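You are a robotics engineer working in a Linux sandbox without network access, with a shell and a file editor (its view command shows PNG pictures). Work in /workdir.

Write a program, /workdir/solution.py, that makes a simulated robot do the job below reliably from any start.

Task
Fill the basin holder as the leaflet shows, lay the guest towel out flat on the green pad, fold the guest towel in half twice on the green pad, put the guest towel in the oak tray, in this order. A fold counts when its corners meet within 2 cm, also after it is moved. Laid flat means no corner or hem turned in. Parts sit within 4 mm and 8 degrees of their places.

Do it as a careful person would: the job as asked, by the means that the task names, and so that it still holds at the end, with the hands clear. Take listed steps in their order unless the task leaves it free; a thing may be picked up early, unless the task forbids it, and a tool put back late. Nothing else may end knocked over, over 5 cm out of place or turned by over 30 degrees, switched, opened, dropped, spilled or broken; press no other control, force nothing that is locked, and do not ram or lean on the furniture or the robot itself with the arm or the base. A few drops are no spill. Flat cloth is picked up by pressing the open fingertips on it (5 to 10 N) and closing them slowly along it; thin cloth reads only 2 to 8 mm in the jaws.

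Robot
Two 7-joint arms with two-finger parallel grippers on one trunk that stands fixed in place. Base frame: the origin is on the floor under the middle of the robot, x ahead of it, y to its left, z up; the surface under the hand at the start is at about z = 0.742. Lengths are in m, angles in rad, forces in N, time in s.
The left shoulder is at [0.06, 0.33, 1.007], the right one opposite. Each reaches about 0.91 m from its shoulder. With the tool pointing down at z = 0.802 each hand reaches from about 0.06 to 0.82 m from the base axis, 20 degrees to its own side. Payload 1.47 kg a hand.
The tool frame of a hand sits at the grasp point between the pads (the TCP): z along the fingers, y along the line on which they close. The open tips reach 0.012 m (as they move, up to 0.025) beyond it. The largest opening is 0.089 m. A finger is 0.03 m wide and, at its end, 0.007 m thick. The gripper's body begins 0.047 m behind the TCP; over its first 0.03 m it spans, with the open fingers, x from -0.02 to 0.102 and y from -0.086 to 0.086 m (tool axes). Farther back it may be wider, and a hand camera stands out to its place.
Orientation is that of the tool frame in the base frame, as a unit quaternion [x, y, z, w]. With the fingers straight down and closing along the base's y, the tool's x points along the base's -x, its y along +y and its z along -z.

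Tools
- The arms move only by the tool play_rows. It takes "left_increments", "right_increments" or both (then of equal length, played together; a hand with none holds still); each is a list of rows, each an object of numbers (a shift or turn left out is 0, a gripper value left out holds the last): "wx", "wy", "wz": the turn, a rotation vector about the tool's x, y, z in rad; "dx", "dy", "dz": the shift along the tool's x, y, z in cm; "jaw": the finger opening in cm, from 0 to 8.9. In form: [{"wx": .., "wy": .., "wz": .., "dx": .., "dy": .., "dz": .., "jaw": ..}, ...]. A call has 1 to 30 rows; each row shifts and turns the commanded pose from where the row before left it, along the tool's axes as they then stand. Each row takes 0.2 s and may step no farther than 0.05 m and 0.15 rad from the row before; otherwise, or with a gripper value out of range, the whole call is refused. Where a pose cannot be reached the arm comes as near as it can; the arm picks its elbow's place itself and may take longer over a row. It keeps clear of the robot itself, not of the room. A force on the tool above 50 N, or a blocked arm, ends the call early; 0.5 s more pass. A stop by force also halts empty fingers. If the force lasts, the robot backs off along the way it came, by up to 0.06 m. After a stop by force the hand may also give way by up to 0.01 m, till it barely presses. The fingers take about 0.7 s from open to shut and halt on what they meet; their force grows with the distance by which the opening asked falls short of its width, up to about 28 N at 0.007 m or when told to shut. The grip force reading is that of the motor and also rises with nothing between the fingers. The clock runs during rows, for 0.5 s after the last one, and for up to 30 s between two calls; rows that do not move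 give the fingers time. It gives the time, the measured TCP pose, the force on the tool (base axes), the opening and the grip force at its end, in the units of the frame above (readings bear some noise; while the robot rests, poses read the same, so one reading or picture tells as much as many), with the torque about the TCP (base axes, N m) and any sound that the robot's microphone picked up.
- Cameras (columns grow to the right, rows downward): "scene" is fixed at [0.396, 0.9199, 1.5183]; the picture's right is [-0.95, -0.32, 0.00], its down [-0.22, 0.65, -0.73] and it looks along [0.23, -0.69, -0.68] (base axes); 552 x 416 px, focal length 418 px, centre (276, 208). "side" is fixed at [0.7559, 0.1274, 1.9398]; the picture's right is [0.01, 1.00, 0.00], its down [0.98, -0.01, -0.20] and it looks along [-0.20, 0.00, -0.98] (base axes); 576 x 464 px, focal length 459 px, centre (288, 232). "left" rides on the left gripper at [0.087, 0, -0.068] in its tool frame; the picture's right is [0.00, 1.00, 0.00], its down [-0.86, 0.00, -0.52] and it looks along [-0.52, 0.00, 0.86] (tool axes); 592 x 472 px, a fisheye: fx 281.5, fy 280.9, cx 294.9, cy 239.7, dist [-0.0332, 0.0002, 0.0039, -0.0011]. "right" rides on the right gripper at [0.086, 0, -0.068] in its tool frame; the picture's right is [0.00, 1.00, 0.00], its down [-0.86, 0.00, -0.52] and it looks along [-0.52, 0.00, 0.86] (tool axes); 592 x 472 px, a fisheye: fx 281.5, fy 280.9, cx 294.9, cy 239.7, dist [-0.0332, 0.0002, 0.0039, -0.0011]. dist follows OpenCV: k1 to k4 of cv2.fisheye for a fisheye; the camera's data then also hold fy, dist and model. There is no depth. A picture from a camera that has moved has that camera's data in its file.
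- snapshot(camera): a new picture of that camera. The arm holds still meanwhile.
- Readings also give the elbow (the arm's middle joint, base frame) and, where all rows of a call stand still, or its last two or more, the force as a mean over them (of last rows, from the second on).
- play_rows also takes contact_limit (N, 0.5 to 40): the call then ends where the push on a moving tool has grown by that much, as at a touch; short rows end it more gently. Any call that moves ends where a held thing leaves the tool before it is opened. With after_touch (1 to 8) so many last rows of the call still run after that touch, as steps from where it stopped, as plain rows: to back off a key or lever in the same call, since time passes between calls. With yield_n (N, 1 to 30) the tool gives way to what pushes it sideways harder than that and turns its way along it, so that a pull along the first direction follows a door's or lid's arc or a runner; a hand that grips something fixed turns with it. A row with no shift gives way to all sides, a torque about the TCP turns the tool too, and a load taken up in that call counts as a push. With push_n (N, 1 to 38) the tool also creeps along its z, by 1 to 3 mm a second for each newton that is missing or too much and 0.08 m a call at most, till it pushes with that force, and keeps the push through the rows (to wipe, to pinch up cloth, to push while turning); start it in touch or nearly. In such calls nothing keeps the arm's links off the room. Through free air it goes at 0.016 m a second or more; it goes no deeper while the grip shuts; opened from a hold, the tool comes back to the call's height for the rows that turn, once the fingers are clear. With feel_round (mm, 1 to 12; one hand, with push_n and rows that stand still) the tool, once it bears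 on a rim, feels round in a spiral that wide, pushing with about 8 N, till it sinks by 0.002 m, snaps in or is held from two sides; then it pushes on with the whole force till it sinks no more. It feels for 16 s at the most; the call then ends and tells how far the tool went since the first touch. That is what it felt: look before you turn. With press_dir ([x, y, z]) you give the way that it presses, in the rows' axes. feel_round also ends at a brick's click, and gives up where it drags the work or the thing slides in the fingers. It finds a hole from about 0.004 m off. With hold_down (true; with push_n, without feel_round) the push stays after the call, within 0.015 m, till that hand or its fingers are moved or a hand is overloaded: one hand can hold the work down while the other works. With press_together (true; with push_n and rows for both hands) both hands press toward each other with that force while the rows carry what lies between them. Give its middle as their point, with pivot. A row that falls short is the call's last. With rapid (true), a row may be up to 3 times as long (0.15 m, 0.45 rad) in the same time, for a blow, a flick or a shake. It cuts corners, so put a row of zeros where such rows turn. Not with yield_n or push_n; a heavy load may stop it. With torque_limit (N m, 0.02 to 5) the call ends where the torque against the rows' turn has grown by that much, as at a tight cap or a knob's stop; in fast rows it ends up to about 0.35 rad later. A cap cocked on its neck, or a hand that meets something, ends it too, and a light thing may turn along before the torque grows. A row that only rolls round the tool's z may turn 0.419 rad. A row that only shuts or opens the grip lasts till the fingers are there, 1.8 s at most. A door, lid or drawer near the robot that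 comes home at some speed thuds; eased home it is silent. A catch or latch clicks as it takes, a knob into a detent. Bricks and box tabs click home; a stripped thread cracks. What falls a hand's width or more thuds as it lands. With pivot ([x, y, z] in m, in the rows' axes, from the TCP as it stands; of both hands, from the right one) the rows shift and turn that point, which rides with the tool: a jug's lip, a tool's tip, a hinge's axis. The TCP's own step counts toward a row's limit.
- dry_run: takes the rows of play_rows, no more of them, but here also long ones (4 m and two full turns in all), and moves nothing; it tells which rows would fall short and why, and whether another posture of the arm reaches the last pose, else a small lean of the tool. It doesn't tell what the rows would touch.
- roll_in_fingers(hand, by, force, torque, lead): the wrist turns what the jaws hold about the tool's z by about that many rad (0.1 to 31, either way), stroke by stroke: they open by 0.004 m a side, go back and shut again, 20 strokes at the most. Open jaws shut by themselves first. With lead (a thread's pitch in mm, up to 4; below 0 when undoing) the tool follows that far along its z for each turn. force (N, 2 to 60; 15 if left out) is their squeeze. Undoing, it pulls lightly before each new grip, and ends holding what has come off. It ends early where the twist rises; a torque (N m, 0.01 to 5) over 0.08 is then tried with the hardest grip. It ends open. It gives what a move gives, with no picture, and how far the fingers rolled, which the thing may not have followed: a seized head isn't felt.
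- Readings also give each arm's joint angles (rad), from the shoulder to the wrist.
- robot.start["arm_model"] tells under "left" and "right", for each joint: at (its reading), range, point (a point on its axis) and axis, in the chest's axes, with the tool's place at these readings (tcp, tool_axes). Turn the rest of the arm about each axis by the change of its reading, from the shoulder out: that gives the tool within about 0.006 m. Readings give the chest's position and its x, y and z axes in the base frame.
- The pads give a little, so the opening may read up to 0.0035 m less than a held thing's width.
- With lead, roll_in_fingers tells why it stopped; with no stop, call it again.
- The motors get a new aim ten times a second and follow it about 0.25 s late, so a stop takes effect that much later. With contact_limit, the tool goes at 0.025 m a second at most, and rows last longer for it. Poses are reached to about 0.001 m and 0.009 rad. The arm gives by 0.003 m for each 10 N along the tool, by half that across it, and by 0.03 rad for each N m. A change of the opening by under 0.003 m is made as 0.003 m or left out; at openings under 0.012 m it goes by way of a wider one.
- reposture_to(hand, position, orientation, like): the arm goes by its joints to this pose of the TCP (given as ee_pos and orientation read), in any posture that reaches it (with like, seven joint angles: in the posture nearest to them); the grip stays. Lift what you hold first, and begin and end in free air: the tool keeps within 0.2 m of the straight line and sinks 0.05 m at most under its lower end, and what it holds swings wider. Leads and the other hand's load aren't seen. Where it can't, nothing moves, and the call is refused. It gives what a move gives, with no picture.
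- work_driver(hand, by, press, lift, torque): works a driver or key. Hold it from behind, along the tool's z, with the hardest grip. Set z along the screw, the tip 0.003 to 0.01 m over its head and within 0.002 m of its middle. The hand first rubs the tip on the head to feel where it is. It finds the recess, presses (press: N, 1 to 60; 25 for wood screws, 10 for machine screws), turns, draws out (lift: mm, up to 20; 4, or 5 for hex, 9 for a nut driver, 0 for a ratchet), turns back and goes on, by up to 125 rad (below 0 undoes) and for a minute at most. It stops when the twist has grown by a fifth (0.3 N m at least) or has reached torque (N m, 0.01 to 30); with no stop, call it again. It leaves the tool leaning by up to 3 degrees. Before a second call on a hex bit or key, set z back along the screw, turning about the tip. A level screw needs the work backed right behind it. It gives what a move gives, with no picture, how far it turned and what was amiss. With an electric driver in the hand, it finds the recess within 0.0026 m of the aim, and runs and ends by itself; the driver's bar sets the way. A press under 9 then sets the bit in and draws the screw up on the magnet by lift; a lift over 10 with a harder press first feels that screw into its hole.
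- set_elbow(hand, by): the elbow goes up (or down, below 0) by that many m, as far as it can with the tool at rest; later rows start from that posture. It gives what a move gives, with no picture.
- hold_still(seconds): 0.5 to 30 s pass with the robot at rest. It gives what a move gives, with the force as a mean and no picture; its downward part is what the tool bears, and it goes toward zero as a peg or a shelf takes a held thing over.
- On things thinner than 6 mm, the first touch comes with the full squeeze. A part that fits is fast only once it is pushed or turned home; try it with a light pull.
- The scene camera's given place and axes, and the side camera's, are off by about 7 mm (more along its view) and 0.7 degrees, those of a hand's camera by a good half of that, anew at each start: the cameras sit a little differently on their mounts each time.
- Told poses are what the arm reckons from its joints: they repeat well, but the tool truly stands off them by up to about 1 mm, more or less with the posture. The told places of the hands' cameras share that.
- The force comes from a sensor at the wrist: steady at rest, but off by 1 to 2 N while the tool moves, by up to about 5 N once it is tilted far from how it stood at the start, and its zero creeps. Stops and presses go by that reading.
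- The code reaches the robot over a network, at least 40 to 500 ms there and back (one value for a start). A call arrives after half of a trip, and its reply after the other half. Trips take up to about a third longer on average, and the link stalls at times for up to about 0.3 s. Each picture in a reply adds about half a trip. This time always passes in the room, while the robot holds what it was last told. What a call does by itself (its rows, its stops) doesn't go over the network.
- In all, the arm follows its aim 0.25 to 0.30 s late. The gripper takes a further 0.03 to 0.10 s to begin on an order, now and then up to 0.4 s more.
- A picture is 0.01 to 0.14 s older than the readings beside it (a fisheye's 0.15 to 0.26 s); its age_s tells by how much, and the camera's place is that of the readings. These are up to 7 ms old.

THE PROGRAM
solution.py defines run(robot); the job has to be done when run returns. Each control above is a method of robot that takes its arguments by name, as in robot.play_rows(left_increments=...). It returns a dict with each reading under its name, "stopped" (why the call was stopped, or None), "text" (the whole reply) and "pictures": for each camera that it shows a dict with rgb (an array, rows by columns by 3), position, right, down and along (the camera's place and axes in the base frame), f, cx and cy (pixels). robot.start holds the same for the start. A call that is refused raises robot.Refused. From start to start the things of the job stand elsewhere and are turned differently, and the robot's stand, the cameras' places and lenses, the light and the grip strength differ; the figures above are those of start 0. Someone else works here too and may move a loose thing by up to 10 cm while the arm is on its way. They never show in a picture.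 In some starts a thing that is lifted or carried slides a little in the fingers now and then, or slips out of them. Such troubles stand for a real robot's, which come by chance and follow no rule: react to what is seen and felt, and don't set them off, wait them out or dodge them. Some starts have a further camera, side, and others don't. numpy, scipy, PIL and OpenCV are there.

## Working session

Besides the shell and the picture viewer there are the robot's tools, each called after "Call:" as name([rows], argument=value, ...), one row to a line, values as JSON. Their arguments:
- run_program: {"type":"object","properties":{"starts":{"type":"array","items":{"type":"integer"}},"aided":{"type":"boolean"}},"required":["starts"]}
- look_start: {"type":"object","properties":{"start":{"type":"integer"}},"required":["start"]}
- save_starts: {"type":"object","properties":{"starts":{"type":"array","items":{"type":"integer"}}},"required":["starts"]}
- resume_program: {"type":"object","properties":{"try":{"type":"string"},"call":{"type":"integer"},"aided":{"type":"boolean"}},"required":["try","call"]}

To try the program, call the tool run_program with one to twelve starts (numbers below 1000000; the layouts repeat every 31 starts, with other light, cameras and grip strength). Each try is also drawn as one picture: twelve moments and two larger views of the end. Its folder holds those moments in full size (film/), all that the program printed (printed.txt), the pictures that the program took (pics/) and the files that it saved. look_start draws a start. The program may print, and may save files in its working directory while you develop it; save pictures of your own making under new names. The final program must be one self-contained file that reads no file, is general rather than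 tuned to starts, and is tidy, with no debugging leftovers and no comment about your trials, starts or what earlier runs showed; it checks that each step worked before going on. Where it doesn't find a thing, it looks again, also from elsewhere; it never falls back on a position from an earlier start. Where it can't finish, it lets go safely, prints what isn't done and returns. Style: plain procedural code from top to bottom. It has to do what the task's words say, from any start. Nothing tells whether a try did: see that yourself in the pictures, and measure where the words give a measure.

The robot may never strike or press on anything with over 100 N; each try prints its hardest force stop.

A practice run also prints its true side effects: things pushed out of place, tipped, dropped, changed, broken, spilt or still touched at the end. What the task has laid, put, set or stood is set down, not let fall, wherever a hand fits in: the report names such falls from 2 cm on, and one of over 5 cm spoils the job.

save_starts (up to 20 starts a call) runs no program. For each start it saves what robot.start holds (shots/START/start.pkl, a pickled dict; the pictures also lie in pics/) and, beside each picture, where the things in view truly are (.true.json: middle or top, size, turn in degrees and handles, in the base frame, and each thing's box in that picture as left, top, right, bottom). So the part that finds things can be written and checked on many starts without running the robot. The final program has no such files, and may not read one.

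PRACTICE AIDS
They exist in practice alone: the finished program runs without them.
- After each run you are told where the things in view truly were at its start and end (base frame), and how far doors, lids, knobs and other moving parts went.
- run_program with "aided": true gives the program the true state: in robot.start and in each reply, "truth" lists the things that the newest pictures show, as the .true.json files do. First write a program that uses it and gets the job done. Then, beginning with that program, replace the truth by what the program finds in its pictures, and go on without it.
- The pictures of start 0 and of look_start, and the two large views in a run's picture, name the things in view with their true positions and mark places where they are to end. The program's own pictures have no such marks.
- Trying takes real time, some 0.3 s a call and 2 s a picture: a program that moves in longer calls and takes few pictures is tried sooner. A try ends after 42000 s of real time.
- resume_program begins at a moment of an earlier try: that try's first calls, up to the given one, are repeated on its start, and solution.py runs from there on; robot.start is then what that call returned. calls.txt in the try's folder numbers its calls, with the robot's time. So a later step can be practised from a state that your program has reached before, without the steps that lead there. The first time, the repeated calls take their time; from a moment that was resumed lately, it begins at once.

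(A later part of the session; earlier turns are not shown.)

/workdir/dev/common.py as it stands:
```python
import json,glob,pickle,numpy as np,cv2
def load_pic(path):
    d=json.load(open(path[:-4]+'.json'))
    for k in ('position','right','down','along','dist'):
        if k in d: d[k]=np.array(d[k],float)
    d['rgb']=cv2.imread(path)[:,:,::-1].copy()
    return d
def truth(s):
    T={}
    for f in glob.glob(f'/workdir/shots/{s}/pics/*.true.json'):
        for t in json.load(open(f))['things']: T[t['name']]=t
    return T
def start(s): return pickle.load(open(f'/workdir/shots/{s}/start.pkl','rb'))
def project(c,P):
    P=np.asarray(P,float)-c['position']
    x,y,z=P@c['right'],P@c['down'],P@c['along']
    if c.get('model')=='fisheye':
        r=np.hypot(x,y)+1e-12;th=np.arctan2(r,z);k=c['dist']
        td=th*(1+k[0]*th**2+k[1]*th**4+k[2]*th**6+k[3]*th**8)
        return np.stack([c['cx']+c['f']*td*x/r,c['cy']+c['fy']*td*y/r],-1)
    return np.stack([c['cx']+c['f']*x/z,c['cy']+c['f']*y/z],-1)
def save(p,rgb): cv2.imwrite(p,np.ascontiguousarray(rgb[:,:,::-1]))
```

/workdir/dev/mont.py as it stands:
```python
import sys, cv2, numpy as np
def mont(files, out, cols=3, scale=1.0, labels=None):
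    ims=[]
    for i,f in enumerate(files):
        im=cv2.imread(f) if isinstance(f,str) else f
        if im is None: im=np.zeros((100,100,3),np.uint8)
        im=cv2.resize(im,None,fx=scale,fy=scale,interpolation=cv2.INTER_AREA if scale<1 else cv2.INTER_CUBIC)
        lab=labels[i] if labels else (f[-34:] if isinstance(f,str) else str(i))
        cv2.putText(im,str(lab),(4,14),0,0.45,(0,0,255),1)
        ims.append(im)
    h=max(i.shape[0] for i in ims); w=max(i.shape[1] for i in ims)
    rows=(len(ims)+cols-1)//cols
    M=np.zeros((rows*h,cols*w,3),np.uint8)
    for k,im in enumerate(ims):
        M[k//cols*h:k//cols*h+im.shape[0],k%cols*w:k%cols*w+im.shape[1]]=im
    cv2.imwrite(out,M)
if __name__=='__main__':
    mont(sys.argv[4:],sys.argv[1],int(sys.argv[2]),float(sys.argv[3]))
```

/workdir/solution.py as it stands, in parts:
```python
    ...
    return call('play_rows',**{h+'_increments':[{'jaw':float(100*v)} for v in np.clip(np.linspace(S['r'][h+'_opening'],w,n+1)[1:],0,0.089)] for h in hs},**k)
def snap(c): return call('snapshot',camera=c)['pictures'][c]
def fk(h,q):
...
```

View /workdir/v/m1.png

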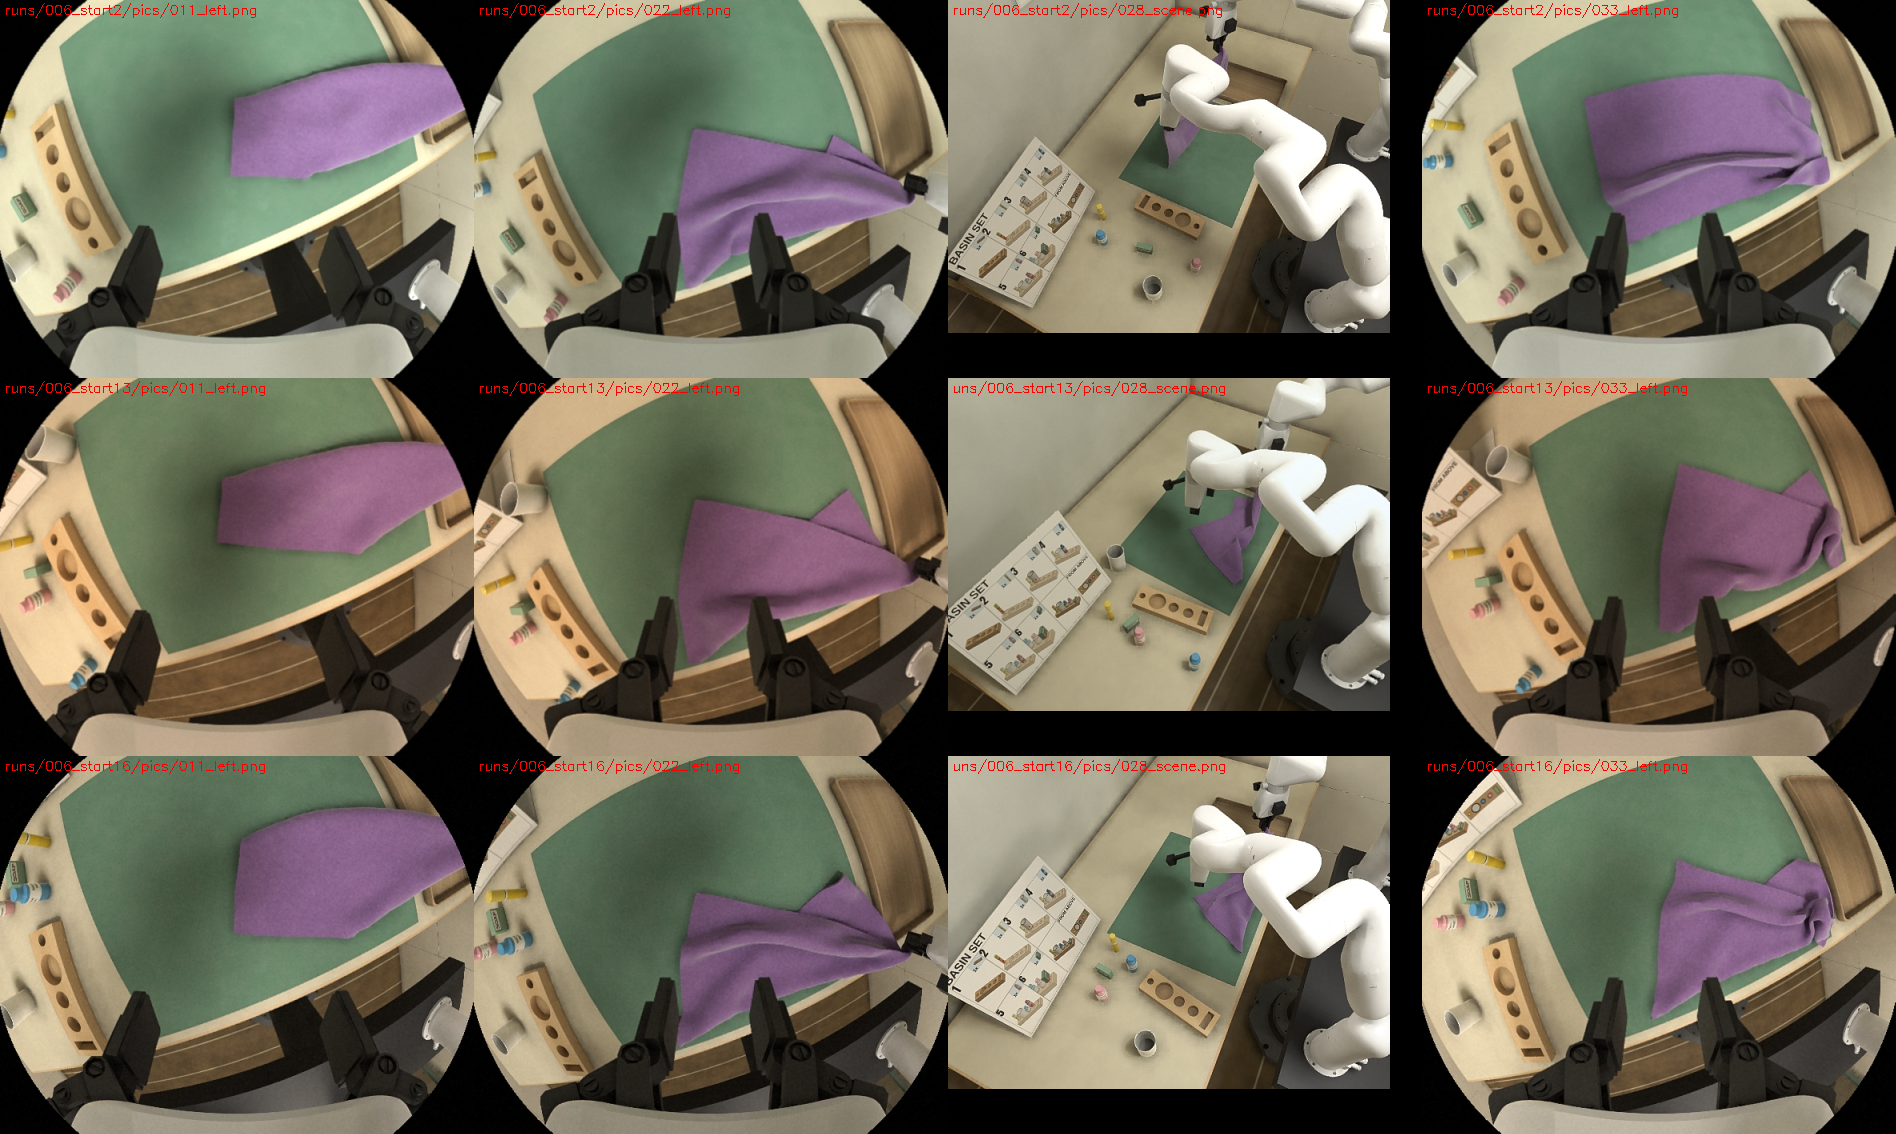

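```bash
cd /workdir; cat > dev/col.py <<'E'
import sys; sys.path.insert(0,'dev')
from common import *
np.set_printoptions(precision=2,suppress=True,linewidth=200)
def samp(c,P,r=1):
    q=project(c,P)
    if not(20<q[0]<570 and 10<q[1]<280): return None
    x,y=int(round(q[0])),int(round(q[1]))
    v=np.median(c['rgb'][y-r:y+r+1,x-r:x+r+1].reshape(-1,3),0)+1
    return np.log([v[0]/v[1],v[2]/v[1],v[1]])
D={}
for s in range(40):
    T=truth(s)
    if 'green pad' not in T: continue
    p=np.array(T['green pad']['top'])
    for h in('left','right'):
        c=start(s)['pictures'][h]
        pads=[x for x in [samp(c,p+[dx,dy,0],2) for dx in(-.2,-.1,.1,.19) for dy in(-.22,-.1,.1,.15)] if x is not None]
        if len(pads)<4: continue
        ref=np.median(pads,0); D.setdefault('pad abs',[]).append(ref)
        w=np.median(c['rgb'][440:465,200:400].reshape(-1,3),0); w=np.log([w[0]/w[1],w[2]/w[1],w[1]]); D.setdefault('white abs',[]).append(w)
        D.setdefault('white',[]).append(w-ref)
        pts={'towel':np.array(T['guest towel']['centre']),'table':p+[0.1,0.6,0],'table2':p+[0.26,-0.1,0],'tray':p+[-0.04,-0.39,0]}
        for n,z in(('toothbrush tube',0.83),('mouthwash bottle',0.818),('hand cream bottle',0.818),('wrapped soap',0.782),('tooth beaker',0.76)):
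            pts[n]=np.r_[T[n]['centre'][:2],z]
        a=np.radians(T['basin holder']['yaw']); pts['holder']=np.r_[T['basin holder']['centre'][:2]+0.027*np.array([-np.sin(a),np.cos(a)])+0.04*np.array([np.cos(a),np.sin(a)]),0.77]
        for n,P in pts.items():
            v=samp(c,P)
            if v is not None: D.setdefault(n,[]).append(v-ref)
for n,v in D.items():
    v=np.array(v); print(f'{n:18s}',len(v),*[np.percentile(v[:,i],[3,15,50,85,97]) for i in range(3)])
E
python3 dev/col.py; python3 dev/mont.py v/m1.png 4 0.8 shots/{5,10,13,17,19,21,24,25,30,33,36,39}/pics/000_left.png
```

```text
pad abs            69 [-0.28 -0.24 -0.21 -0.17 -0.13] [-0.31 -0.3  -0.25 -0.21 -0.17] [4.75 4.85 4.92 5.06 5.14]
white abs          69 [-0.02  0.02  0.06  0.09  0.12] [-0.22 -0.18 -0.12 -0.06 -0.03] [4.81 4.93 5.06 5.22 5.29]
white              69 [0.25 0.25 0.26 0.28 0.3 ] [0.05 0.08 0.14 0.17 0.18] [-0.19 -0.1   0.19  0.3   0.37]
towel              47 [0.4  0.45 0.5  0.52 0.55] [0.37 0.45 0.51 0.55 0.57] [-0.48 -0.39 -0.26 -0.17 -0.12]
tray               43 [0.41 0.41 0.43 0.43 0.44] [-0.13 -0.13 -0.11 -0.11 -0.1 ] [-0.28 -0.24 -0.17 -0.08 -0.05]
wrapped soap       19 [0.05 0.06 0.09 0.12 0.19] [-0.06 -0.03 -0.01  0.01  0.03] [-0.12 -0.1   0.12  0.24  0.3 ]
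tooth beaker       46 [0.25 0.27 0.28 0.3  0.32] [0.02 0.03 0.06 0.09 0.13] [-0.49 -0.08  0.13  0.23  0.33]
holder             51 [0.31 0.34 0.4  0.42 0.46] [-0.17 -0.15 -0.11 -0.06  0.01] [-0.08  0.    0.25  0.33  0.36]
table              18 [0.27 0.29 0.3  0.3  0.31] [0.01 0.02 0.03 0.04 0.07] [0.14 0.19 0.34 0.39 0.45]
hand cream bottle  34 [0.4  0.42 0.5  0.54 0.58] [0.1  0.14 0.2  0.22 0.22] [-0.24 -0.02  0.21  0.3   0.35]
mouthwash bottle   5 [-0.23 -0.22 -0.12  0.02  0.14] [0.2  0.27 0.36 0.39 0.4 ] [0.12 0.15 0.18 0.27 0.29]
toothbrush tube    1 [0.34 0.34 0.34 0.34 0.34] [-0.41 -0.41 -0.41 -0.41 -0.41] [0.49 0.49 0.49 0.49 0.49]
```

View /workdir/v/m1.png

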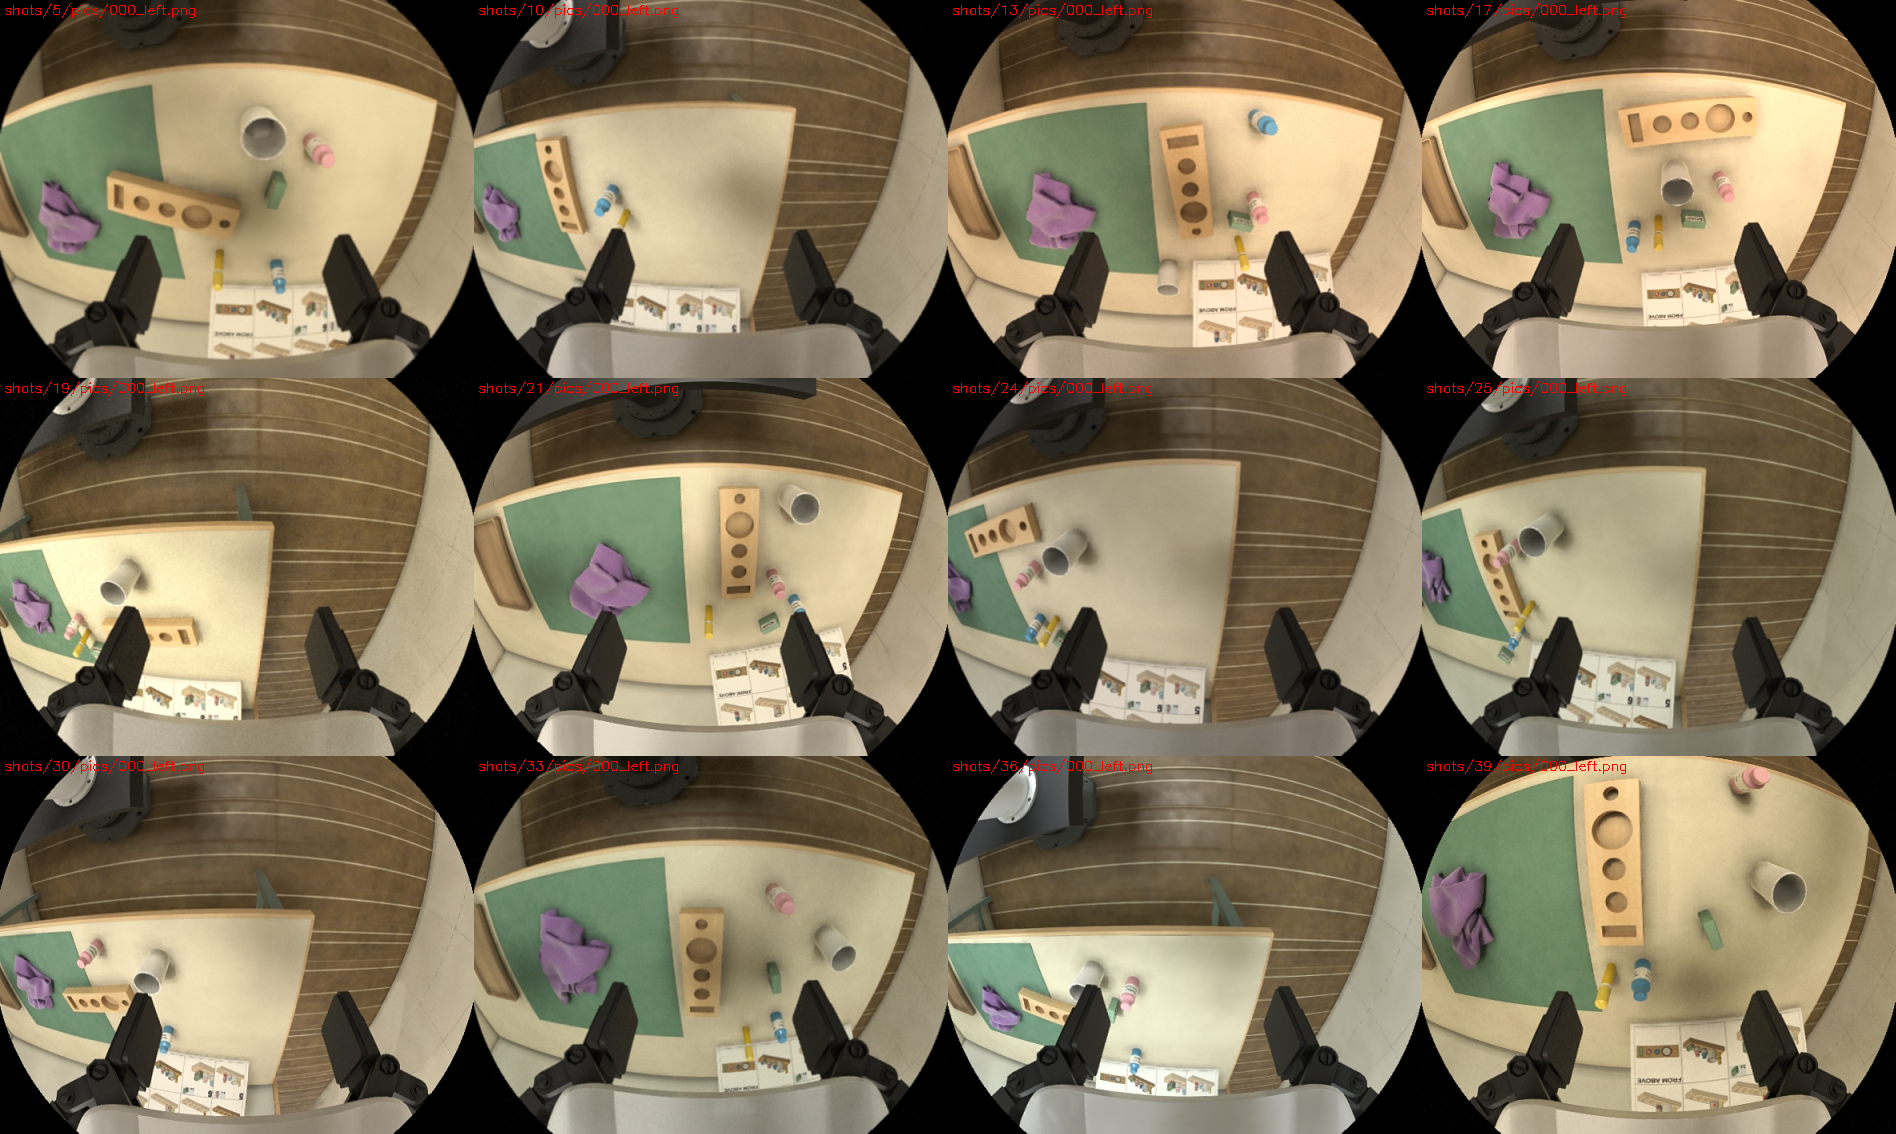

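```bash
cd /workdir; cat > dev/p0_head.py <<'E'
"""Fill the basin holder, lay the guest towel flat, fold it twice and put it in the oak tray."""
import cv2
import numpy as np
from scipy import ndimage
from scipy.optimize import least_squares
from scipy.spatial.transform import Rotation

HANDS = ("left", "right")
OTHER = {"left": "right", "right": "left"}
SIDE = {"left": 1.0, "right": -1.0}
UP = np.array([0.0, 0.0, 1.0])

# Sizes of the things, in m.
TABLE_Z = 0.740
PAD_Z = 0.742
PAD_HALF = np.array([0.22, 0.25])
TOWEL_LONG, TOWEL_SHORT = 0.43, 0.28

# What the program has learnt so far: the last readings, the commanded poses, the things' places.
known = {}


class Trouble(Exception):
    """A step did not work."""


E
cat > dev/p1_motion.py <<'E'
# ---------------------------------------------------------------- geometry

def unit(v):
    v = np.asarray(v, float)
    return v / (np.linalg.norm(v) + 1e-12)


def wrap(angle):
    return (angle + np.pi) % (2 * np.pi) - np.pi


def bearing(v):
    return np.arctan2(v[1], v[0])


def heading(angle):
    return np.array([np.cos(angle), np.sin(angle)])


def across(v):
    """The level vector a quarter turn to the left of v."""
    return np.array([-v[1], v[0]])


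def at(xy, z):
    return np.array([xy[0], xy[1], z], float)


def spin(vector):
    return Rotation.from_rotvec(np.asarray(vector, float)).as_matrix()


def turn_between(a, b):
    return Rotation.from_matrix(a.T @ b).as_rotvec()


def tool(yaw, lean=0.0, towards=None):
    """Tool axes: fingers down, camera on the side of yaw, the tips leaning to the bearing given."""
    c, s = np.cos(yaw), np.sin(yaw)
    towards = yaw if towards is None else towards
    return spin(-lean * at(across(heading(towards)), 0)) @ np.array([[c, s, 0], [s, -c, 0], [0, 0, -1.0]])


def tip_reach(opening):
    """How far the fingertips stand beyond the TCP at this opening."""
    return np.sqrt(0.055 ** 2 - (opening / 2 - 0.009) ** 2) - 0.030


# ---------------------------------------------------------------- the arms

def shoulder(hand):
    return known["chest"] + known["chest_axes"] @ known["model"][hand]["point"][0]


def outward(hand, point):
    return bearing(np.asarray(point)[:2] - shoulder(hand)[:2])


def stretch_of(hand, point, axes):
    """How far from the shoulder the wrist has to be for this pose; the arm spans 0.649 m."""
    wrist = point - 0.247 * axes[:, 2] - shoulder(hand)
    along = wrist @ axes[:, 2]
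    return np.hypot(along, np.linalg.norm(wrist - along * axes[:, 2]) - 0.076)


def in_reach(hand, point, axes):
    return stretch_of(hand, point, axes) < 0.636


def leaning(hand, point, yaw, least=0.0):
    """The pose at this point that leans outward no more than the reach asks for."""
    for lean in np.arange(least, 1.4, 0.04):
        axes = tool(yaw, lean, outward(hand, point))
        if stretch_of(hand, point, axes) < 0.62:
            break
    return np.asarray(point, float), axes


def easy_yaw(hand, point, yaw):
    """Of yaw and its opposite, the one with the last joint nearer to the middle of its range."""
    out = outward(hand, point)
    return out + wrap(2 * (yaw - out)) / 2


def forward(hand, joints):
    """The TCP, the tool axes, and the joints' points and axes at these joint angles."""
    model = known["model"][hand]
    turn, shift, points, axes = known["chest_axes"], known["chest"], [], []
    for point, axis, angle in zip(np.array(model["point"]), model["axis"], np.subtract(joints, model["at"])):
        points.append(turn @ point + shift)
        axes.append(turn @ unit(axis))
        step = spin(unit(axis) * angle)
        shift, turn = shift + turn @ (point - step @ point), turn @ step
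    return turn @ model["tcp"] + shift, turn @ np.array(model["tool_axes"]).T, np.array(points), np.array(axes)


def inverse(hand, point, axes, joints=None):
    """Joint angles for a pose, elbow up unless others are given to begin from; None if out of reach."""
    model = known["model"][hand]
    low, high = np.array(model["range"]).T
    if joints is None:
        out = outward(hand, point)
        joints = np.array([out * model["axis"][0][2], 0.2, 0, 1.6, 0, 1.3, SIDE[hand] * wrap(bearing(axes[:, 0]) - out)])
    for _ in range(60):
        tcp, now, points, pivots = forward(hand, joints)
        miss = np.r_[point - tcp, 0.3 * now @ turn_between(now, axes)]
        if np.linalg.norm(miss) < 5e-4:
            return joints
        slope = np.r_[np.cross(pivots, tcp - points).T, 0.3 * pivots.T]
        step = slope.T @ np.linalg.solve(slope @ slope.T + 1e-4 * np.eye(6), miss)
        joints = np.clip(joints + step * min(1, 0.3 / np.abs(step).max()), low + 0.05, high - 0.05)
    return None


def pose(hand):
    reply = known["reply"]
    return np.array(reply[hand + "_ee_pos"], float), Rotation.from_quat(reply[hand + "_orientation"]).as_matrix()


def opening(hand):
    return known["reply"][hand + "_opening"]


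def force(hand):
    return np.array(known["reply"][hand + "_force"], float)


def call(control, **arguments):
    reply = getattr(known["robot"], control)(**arguments)
    if "left_ee_pos" in reply:
        known["reply"] = reply
    dbg_reply(control, reply)  #DBG
    return reply


def rows_along(poses, costs, count, ease):
    """So many rows that lead through the poses; costs is the running length of the way in rows."""
    share = np.arange(1, count + 1) / count
    if ease:
        share = share - 0.6 * np.sin(2 * np.pi * share) / (2 * np.pi)
    rows, (point, axes) = [], poses[0]
    for cost in share * costs[-1]:
        leg = min(np.searchsorted(costs, cost, "right"), len(poses) - 1)
        part = (cost - costs[leg - 1]) / (costs[leg] - costs[leg - 1])
        (p0, a0), (p1, a1) = poses[leg - 1], poses[leg]
        next_point, next_axes = p0 + part * (p1 - p0), a0 @ spin(part * turn_between(a0, a1))
        values = np.r_[100 * axes.T @ (next_point - point), turn_between(axes, next_axes)]
        rows.append(dict(zip(("dx", "dy", "dz", "wx", "wy", "wz"), values.tolist())))
        point, axes = next_point, next_axes
    return rows


def play(rows, **options):
    """Play each hand's rows together. Tells whether they all ran."""
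    for first in range(0, len(next(iter(rows.values()))), 30):
        reply = call("play_rows", **{hand + "_increments": part[first:first + 30] for hand, part in rows.items()}, **options)
        if reply["stopped"] or "out of reach" in reply["text"]:
            known["aim"].update({hand: pose(hand) for hand in rows})
            return False
    return True


def move(ways, speed=0.24, jaw=None, ease=False, rest=0, **options):
    """Lead each hand through its way, a list of points or (point, axes). Tells whether they all arrived."""
    plans = {}
    for hand, way in ways.items():
        poses = [known["aim"][hand]]
        for stop in way:
            poses.append(stop if isinstance(stop, tuple) else (np.asarray(stop, float), poses[-1][1]))
        legs = [max(np.linalg.norm(b[0] - a[0]) / (0.2 * speed), np.linalg.norm(turn_between(a[1], b[1])) / 0.145, 1e-6)
                for a, b in zip(poses, poses[1:])]
        plans[hand] = poses, np.r_[0, np.cumsum(legs)]
    count = int(np.ceil(max(costs[-1] for _, costs in plans.values()) * (1.6 if ease else 1)))
    rows = {hand: rows_along(*plan, count, ease) + [{"dz": 0.0}] * rest for hand, plan in plans.items()}
    if jaw is not None:
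        for hand in rows:
            rows[hand][0]["jaw"] = 100.0 * jaw
    if not play(rows, **options):
        return False
    for hand, (poses, _) in plans.items():
        astray = np.linalg.norm(pose(hand)[0] - poses[-1][0]) > 0.012
        known["aim"][hand] = pose(hand) if astray else poses[-1]
    return True


def go(ways, **options):
    """A move that has to arrive."""
    if not move(ways, **options):
        raise Trouble("a move was cut short: %s" % (known["reply"]["stopped"] or "out of reach"))


def aimed(hand, shift=0.0):
    return known["aim"][hand][0] + shift


def set_jaws(hands, width):
    play({hand: [{"jaw": 100.0 * width}] for hand in hands})


def reposture(hand, point, axes):
    """Go to a pose by the joints, elbow up."""
    joints = inverse(hand, point, axes)
    if joints is None:
        raise Trouble("no posture for the %s arm" % hand)
    call("reposture_to", hand=hand, position=np.asarray(point, float).tolist(),
         orientation=Rotation.from_matrix(axes).as_quat().tolist(), like=joints.tolist())
    known["aim"][hand] = pose(hand)


def wake(robot):
    start = robot.start
    known.clear()
    known.update(robot=robot, reply=start, model=start["arm_model"], chest=np.array(start["chest position"], float),
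                 chest_axes=np.array(start["chest axes"], float).T, mount={}, tint={})
    known["aim"] = {hand: pose(hand) for hand in HANDS}


E
cat > dev/p2_camera.py <<'E'
# ---------------------------------------------------------------- the hand cameras

def view_of(hand, picture):
    """A hand's picture with its colours as logs of red and blue over green, and the parts free of the gripper."""
    rgb = picture["rgb"].astype(np.float32)
    logs = np.log(cv2.GaussianBlur(rgb, (0, 0), 0.8) + 2)
    view = dict(picture, hand=hand, rgb=rgb, light=logs[..., 1], tint=logs[..., [0, 2]] - logs[..., 1:2])
    rows, columns = np.indices(rgb.shape[:2])
    inside = np.hypot(columns - view["cx"], rows - view["cy"]) < 1.02 * view["f"]
    body = rows > view["cy"] + 0.55 * view["f"]
    dark = (rgb.max(-1) < 62) & (rows > view["cy"]) & (np.abs(view["tint"]).max(-1) < 0.3)
    fingers = cv2.morphologyEx(dark.astype(np.uint8), cv2.MORPH_CLOSE, np.ones((11, 11), np.uint8))
    fingers = cv2.morphologyEx(fingers, cv2.MORPH_OPEN, np.ones((5, 5), np.uint8))
    view["free"] = inside & ~body & (cv2.dilate(fingers, np.ones((9, 9), np.uint8)) == 0)
    green = view["free"] & (view["tint"][..., 0] < -0.09) & (view["tint"][..., 1] < -0.05) & (view["light"] > 4.2)
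    if green.sum() > 8000 or hand not in known["tint"]:
        known["tint"][hand] = np.median(view["tint"][green], axis=0) if green.any() else np.array([-0.21, -0.25])
    view["red"], view["blue"] = np.moveaxis(view["tint"] - known["tint"][hand], -1, 0).astype(np.float32)
    return view


def look(hand):
    return view_of(hand, call("snapshot", camera=hand)["pictures"][hand])


def camera_pose(view, mount=None):
    """The camera's place and axes, with its mount's error taken out."""
    mount = known["mount"].get(view["hand"], np.zeros(6)) if mount is None else mount
    axes = np.array([view["right"], view["down"], view["along"]], float).T
    return view["position"] + axes @ mount[:3], axes @ spin(mount[3:])


def bend(view, angle):
    k = view["dist"]
    return angle * (1 + angle ** 2 * (k[0] + angle ** 2 * (k[1] + angle ** 2 * (k[2] + angle ** 2 * k[3]))))


def project(view, points):
    """The pixels of points in the base frame."""
    origin, axes = camera_pose(view)
    x, y, z = np.moveaxis((np.asarray(points, float) - origin) @ axes, -1, 0)
    radius = np.hypot(x, y) + 1e-12
    scale = bend(view, np.minimum(np.arctan2(radius, z), 1.6)) / radius
    return np.stack([view["cx"] + view["f"] * scale * x, view["cy"] + view["fy"] * scale * y], -1)


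def rays(view, pixels, mount=None):
    """The camera's place and the directions in which it sees these pixels."""
    origin, axes = camera_pose(view, mount)
    pixels = np.asarray(pixels, float)
    x, y = (pixels[..., 0] - view["cx"]) / view["f"], (pixels[..., 1] - view["cy"]) / view["fy"]
    radius = np.hypot(x, y) + 1e-12
    angle = radius
    for _ in range(6):
        angle = angle + radius - bend(view, angle)
    return origin, np.stack([np.sin(angle) * x / radius, np.sin(angle) * y / radius, np.cos(angle)], -1) @ axes.T


def on_level(view, pixels, z, mount=None):
    """Where the pixels' rays meet the level z, as x and y."""
    origin, ways = rays(view, pixels, mount)
    return origin[:2] + ways[..., :2] * (z - origin[2]) / np.minimum(ways[..., 2:], -1e-3)


def sample(image, pixels):
    """An image's values at a two-dimensional array of pixels."""
    return cv2.remap(image.astype(np.float32), pixels.astype(np.float32), None, cv2.INTER_LINEAR)


def on_z(xy, z):
    return np.concatenate([xy, np.broadcast_to(z, np.shape(xy)[:-1])[..., None]], -1)


def largest(mask):
    labels, count = ndimage.label(mask)
    return labels == 1 + np.argmax(np.bincount(labels.ravel())[1:]) if count else np.zeros(mask.shape, bool)


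def pad_colour(view):
    return view["free"] & (np.abs(view["red"]) < 0.13) & (np.abs(view["blue"]) < 0.13)


def table_colour(view):
    return view["free"] & (np.abs(view["red"] - 0.3) < 0.07) & (np.abs(view["blue"] - 0.02) < 0.09)


# ---------------------------------------------------------------- the pad, and the cameras' mounts

def pad_axes(pad=None):
    yaw = (known["pad"] if pad is None else pad)[2]
    return np.array([heading(yaw), across(heading(yaw))]).T


def pad_point(x, y):
    """The point x beyond and y to the left of the pad's middle."""
    return known["pad"][:2] + pad_axes() @ [x, y]


def pad_local(xy):
    return (np.asarray(xy)[..., :2] - known["pad"][:2]) @ pad_axes()


def rough_pad(views):
    """The pad's middle and turn from the green in these views, or None."""
    grid = np.moveaxis(np.mgrid[0.15:1.15:0.004, -0.6:0.6:0.004], 0, -1)
    green = np.zeros(grid.shape[:2], bool)
    for view in views:
        green |= sample(pad_colour(view), project(view, on_z(grid, PAD_Z))) > 0.5
    green = largest(ndimage.binary_opening(green, np.ones((7, 7))))
    if green.sum() < 5000:
        return None
    middle, size, degrees = cv2.minAreaRect(grid[green].astype(np.float32))
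    if np.abs(np.sort(size) - 2 * PAD_HALF).max() > 0.05:
        return None
    return np.r_[middle, wrap(4 * np.radians(degrees)) / 4]


def pad_edge_pixels(view, width):
    """Pixels on the pad's edges, sought within width of where they should be, and each edge's normal."""
    offsets = np.linspace(-width, width, 41)
    spots, normals = [], []
    for normal in np.array([[1.0, 0], [-1, 0], [0, 1], [0, -1]]):
        reach = np.abs(across(normal)) @ PAD_HALF - 0.02
        for along in np.arange(-reach, reach, 0.008):
            spots.append(normal * PAD_HALF + along * across(normal))
            normals.append(normal)
    spots, normals = np.array(spots), np.array(normals)
    lines = known["pad"][:2] + (spots[:, None] + offsets[:, None] * normals[:, None]) @ pad_axes().T
    pixels = project(view, on_z(lines, PAD_Z))
    redness = sample(view["rgb"][..., 0], pixels)
    inner, outer = redness[:, :4].mean(1), redness[:, -4:].mean(1)
    good = (sample(pad_colour(view), pixels)[:, :4].min(1) > 0.9) & (sample(view["free"], pixels).min(1) > 0.9)
    good &= (sample(view["red"], pixels)[:, -3] > 0.22) & (sample(view["blue"], pixels)[:, -3] < 0.15) & (outer > 1.3 * inner)
    share = (redness - inner[:, None]) / (outer - inner + 1e-6)[:, None]
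    after = np.clip(np.argmax(share > 0.5, axis=1), 1, 40)
    each = np.arange(len(spots))
    part = (0.5 - share[each, after - 1]) / (share[each, after] - share[each, after - 1] + 1e-9)
    found = pixels[each, after - 1] + np.clip(part, 0, 1)[:, None] * (pixels[each, after] - pixels[each, after - 1])
    return found[good], normals[good]


def calibrate(views):
    """Fit the pad's place and the errors of the cameras' mounts to the pad's edges in these views."""
    def misses(values):
        out = [values[3:15] / np.tile([0.004] * 3 + [0.007] * 3, 2)]
        for view, (pixels, normals) in zip(views, edges):
            mount = values[3:9] if view["hand"] == "left" else values[9:15]
            seen = on_level(view, pixels, PAD_Z, mount)
            distance = np.linalg.norm(on_z(seen, PAD_Z) - view["position"], axis=1)
            local = (seen - values[:2]) @ pad_axes(values)
            beyond = (local * normals).sum(1) - np.abs(normals) @ PAD_HALF
            out.append(beyond / distance ** 2 * (view["position"][2] - PAD_Z) * view["f"] - values[15])
        return np.concatenate(out)

    values = np.r_[known["pad"], np.zeros(13)]
    for width in (0.022, 0.012, 0.01):
        edges = [pad_edge_pixels(view, width) for view in views]
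        values = least_squares(misses, values, loss="soft_l1", f_scale=0.5, x_scale=[0.003] * 15 + [1]).x
        known["pad"], known["mount"] = values[:3], {"left": values[3:9], "right": values[9:15]}
    dbg("calibrated", np.round(values * 1000, 1).tolist(), [len(e[0]) for e in edges], np.median(np.abs(misses(values))))  #DBG


def find_pad():
    """Look at the pad with both hands from several sides; this also settles the cameras' mounts."""
    views = [view_of(hand, known["robot"].start["pictures"][hand]) for hand in HANDS]
    reposture("left", np.array([0.45, 0.30, 1.06]), tool(-0.5))
    reposture("right", np.array([0.45, -0.20, 1.06]), tool(0.4))
    for left, right in (((0.50, 0.16), (0.50, -0.16)), ((0.58, 0.28), (0.58, -0.04)), ((0.58, 0.04), (0.58, -0.28))):
        go({"left": [leaning("left", at(left, 1.06), 0.0, 0.2)], "right": [leaning("right", at(right, 1.06), 0.0, 0.2)]}, rest=1)
        views += [look(hand) for hand in HANDS]
        known["pad"] = rough_pad(views)
        if known["pad"] is not None:
            break
    else:
        raise Trouble("the green pad was not found")
    go({hand: [leaning(hand, at(pad_point(-0.06, SIDE[hand] * 0.2), 0.97), -SIDE[hand] * np.pi / 2)] for hand in HANDS}, rest=1)
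    views += [look(hand) for hand in HANDS]
    calibrate(views)
    return views


E
cat > dev/dbg.py <<'E'
import time as _time, pickle as _pickle
_D={'t0':_time.time(),'n':0,'truth':{}}
def dbg(*a):
    np.set_printoptions(precision=3,suppress=True,linewidth=200)
    with open('log.txt','a') as f: print(f"[{known['reply']['time']:.0f}/{_time.time()-_D['t0']:.0f} c{_D['n']}]",*a,file=f)
def dbg_reply(control,r):
    _D['n']+=1
    if 'truth' in r: _D['truth'].update({t['name']:t for t in r['truth']})
    for line in r['text'].split('\n'):
        if not line.startswith(('time','left_','right_','chest','left joints','right joints','taken','stops so far')): dbg('   !',control,line[:150])
def dbg_state(tag,hands=None):
    r=known['reply'];t=_D['truth'].get('guest towel',{})
    dbg(tag,*[f"{h[0]}{np.round(r[h+'_ee_pos'],3).tolist()} F{r[h+'_force']} o{r[h+'_opening']*1000:.1f}" for h in (hands or HANDS)])
    if t: dbg('      T',str(t['own_corners']).replace(' ','').replace('0.','.'),t['lies_open'],t['top_z'],{k:v for k,v in t.items() if k not in('own_corners','lies_open','top_z','name','corners','centre','box')} or '')
def dbg_image(tag,im):
    cv2.imwrite(f"d{_D['n']:03d}_{tag}.png",np.ascontiguousarray(np.clip(im,0,255).astype(np.uint8)[...,::-1]))
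def dbg_dump(tag,obj):
    _pickle.dump(obj,open(f"d{_D['n']:03d}_{tag}.pkl",'wb'))


E
cat > dev/build.sh <<'E'
#!/bin/bash
# usage: build.sh [final] files...
cd /workdir
if [ "$1" = final ]; then shift; cat dev/p0_head.py "$@" | grep -v '#DBG' > solution.py
else cat dev/p0_head.py dev/dbg.py "$@" > solution.py; fi
python3 -m py_compile solution.py && wc -l solution.py
E
chmod +x dev/build.sh
cat > dev/t_cal.py <<'E'
import sys,glob; sys.path.insert(0,'dev')
from common import load_pic,truth,start,save
exec(''.join(open(f'dev/{f}.py').read() for f in('p0_head','p1_motion','p2_camera')))
def dbg(*a): print(*a)
class R: pass
for s in (2,13,16,19):
    R.start=start(s); wake(R)
    vs=[view_of(f[:-4].split('_')[-1],load_pic(f)) for f in sorted(glob.glob(f'runs/006_start{s}/pics/*t.png'))]
    known['pad']=rough_pad(vs[:2]+vs[-2:]); print(s,known['pad'],truth(s)['green pad']['top'], [np.round(np.median((v['tint'])[pad_colour(v)],0),3).tolist() for v in vs if v['hand']=='left'])
    calibrate(vs)
    for h in HANDS:
        j=inverse(h,np.array([0.6,0.1*SIDE[h],0.8]),tool(1.5)); print(h,j)
E
python3 dev/t_cal.py
```

```text
2 [ 0.62800002 -0.04800001  0.        ] [0.628, -0.05, 0.742] [[-0.2460000067949295, -0.20499999821186066], [-0.2549999952316284, -0.22300000488758087], [-0.25999999046325684, -0.2290000021457672], [-0.26100000739097595, -0.22499999403953552]]
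calibrated [626.3, -51.5, 0.2, -0.6, 3.4, 5.2, -1.7, -2.9, -1.4, 1.1, -2.0, 7.8, -0.4, 5.2, -0.7, 379.3] [100, 196, 128, 127, 144, 128] 0.10938212118460527
left [ 4.02800747e-01  5.87893465e-01  1.70313302e-04  1.72652810e+00
 -8.25951151e-05  8.26908226e-01  1.90245664e+00]
right [ 4.02473012e-01  5.87385377e-01 -9.50670179e-05  1.72719413e+00
  1.48964309e-04  8.26755428e-01 -1.09738112e+00]
13 [0.62599999 0.09999996 0.        ] [0.628, 0.1, 0.742] [[-0.13899999856948853, -0.30399999022483826], [-0.1379999965429306, -0.3070000112056732], [-0.13899999856948853, -0.3109999895095825], [-0.14100000262260437, -0.31200000643730164]]
calibrated [626.0, 99.0, 0.9, 1.5, 0.8, 1.8, -6.4, -3.2, 0.9, 0.2, 0.3, -13.3, -4.0, -4.5, -4.1, 1747.2] [158, 193, 127, 124, 144, 154] 0.3270495342563444
left [ 4.02393854e-01  5.87016748e-01 -9.03929596e-05  1.72816467e+00
 -1.72275836e-06  8.26326850e-01  1.90226987e+00]
right [ 4.02838493e-01  5.87552526e-01  4.86943991e-07  1.72703628e+00
 -7.23718838e-05  8.26853339e-01 -1.09721443e+00]
16 [0.57800001 0.         0.        ] [0.578, 0.0, 0.742] [[-0.2199999988079071, -0.23399999737739563], [-0.21400000154972076, -0.24500000476837158], [-0.2160000056028366, -0.25099998712539673], [-0.21400000154972076, -0.24400000274181366]]
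calibrated [575.9, -3.9, 6.6, 7.9, -0.1, 6.8, 7.2, -7.2, -7.2, 2.7, 0.1, 11.9, 4.7, -0.8, -5.9, 1045.1] [111, 114, 115, 129, 129, 101] 0.21420301165234257
left [ 4.03281097e-01  5.87895785e-01  1.01535940e-04  1.72685637e+00
 -2.45336955e-04  8.26508856e-01  1.90310347e+00]
right [ 4.02289813e-01  5.86475707e-01 -7.18046281e-05  1.72914822e+00
  1.17482995e-04  8.25835675e-01 -1.09760269e+00]
19 [ 0.62800002 -0.09799999  0.        ] [0.628, -0.1, 0.742] [[-0.1979999989271164, -0.2630000114440918], [-0.2150000035762787, -0.28200000524520874], [-0.2199999988079071, -0.289000004529953], [-0.21899999678134918, -0.28200000524520874]]
calibrated [624.4, -101.0, 1.4, 5.6, 1.5, 5.3, -8.0, 8.0, 3.2, -0.9, -1.2, 0.8, 3.6, 7.8, 1.2, 265.2] [10, 181, 117, 135, 149, 106] 0.16169856075382638
left [ 4.02791269e-01  5.87659609e-01 -1.34889698e-06  1.72717374e+00
  3.06704172e-05  8.26717710e-01  1.90284345e+00]
right [ 4.02508576e-01  5.87575552e-01  3.60567741e-06  1.72740498e+00
 -1.67467358e-05  8.26487578e-01 -1.09756474e+00]
```

```bash
cd /workdir; ls; ls dev; wc -l dev/*.py
```

```text
dev
pics
runs
shots
solution.py
start0
v
build.sh
col.py
common.py
dbg.py
e1.py
e2.py
e3.py
leaf.py
lib0.py
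mont.py
p0_head.py
p1_motion.py
p2_camera.py
t_cal.py
tab.py
tow.py
   30 dev/col.py
   22 dev/common.py
   20 dev/dbg.py
   13 dev/e1.py
   21 dev/e2.py
   36 dev/e3.py
   21 dev/leaf.py
  122 dev/lib0.py
   18 dev/mont.py
   26 dev/p0_head.py
  217 dev/p1_motion.py
  181 dev/p2_camera.py
   12 dev/t_cal.py
   13 dev/tab.py
   16 dev/tow.py
  768 total
```

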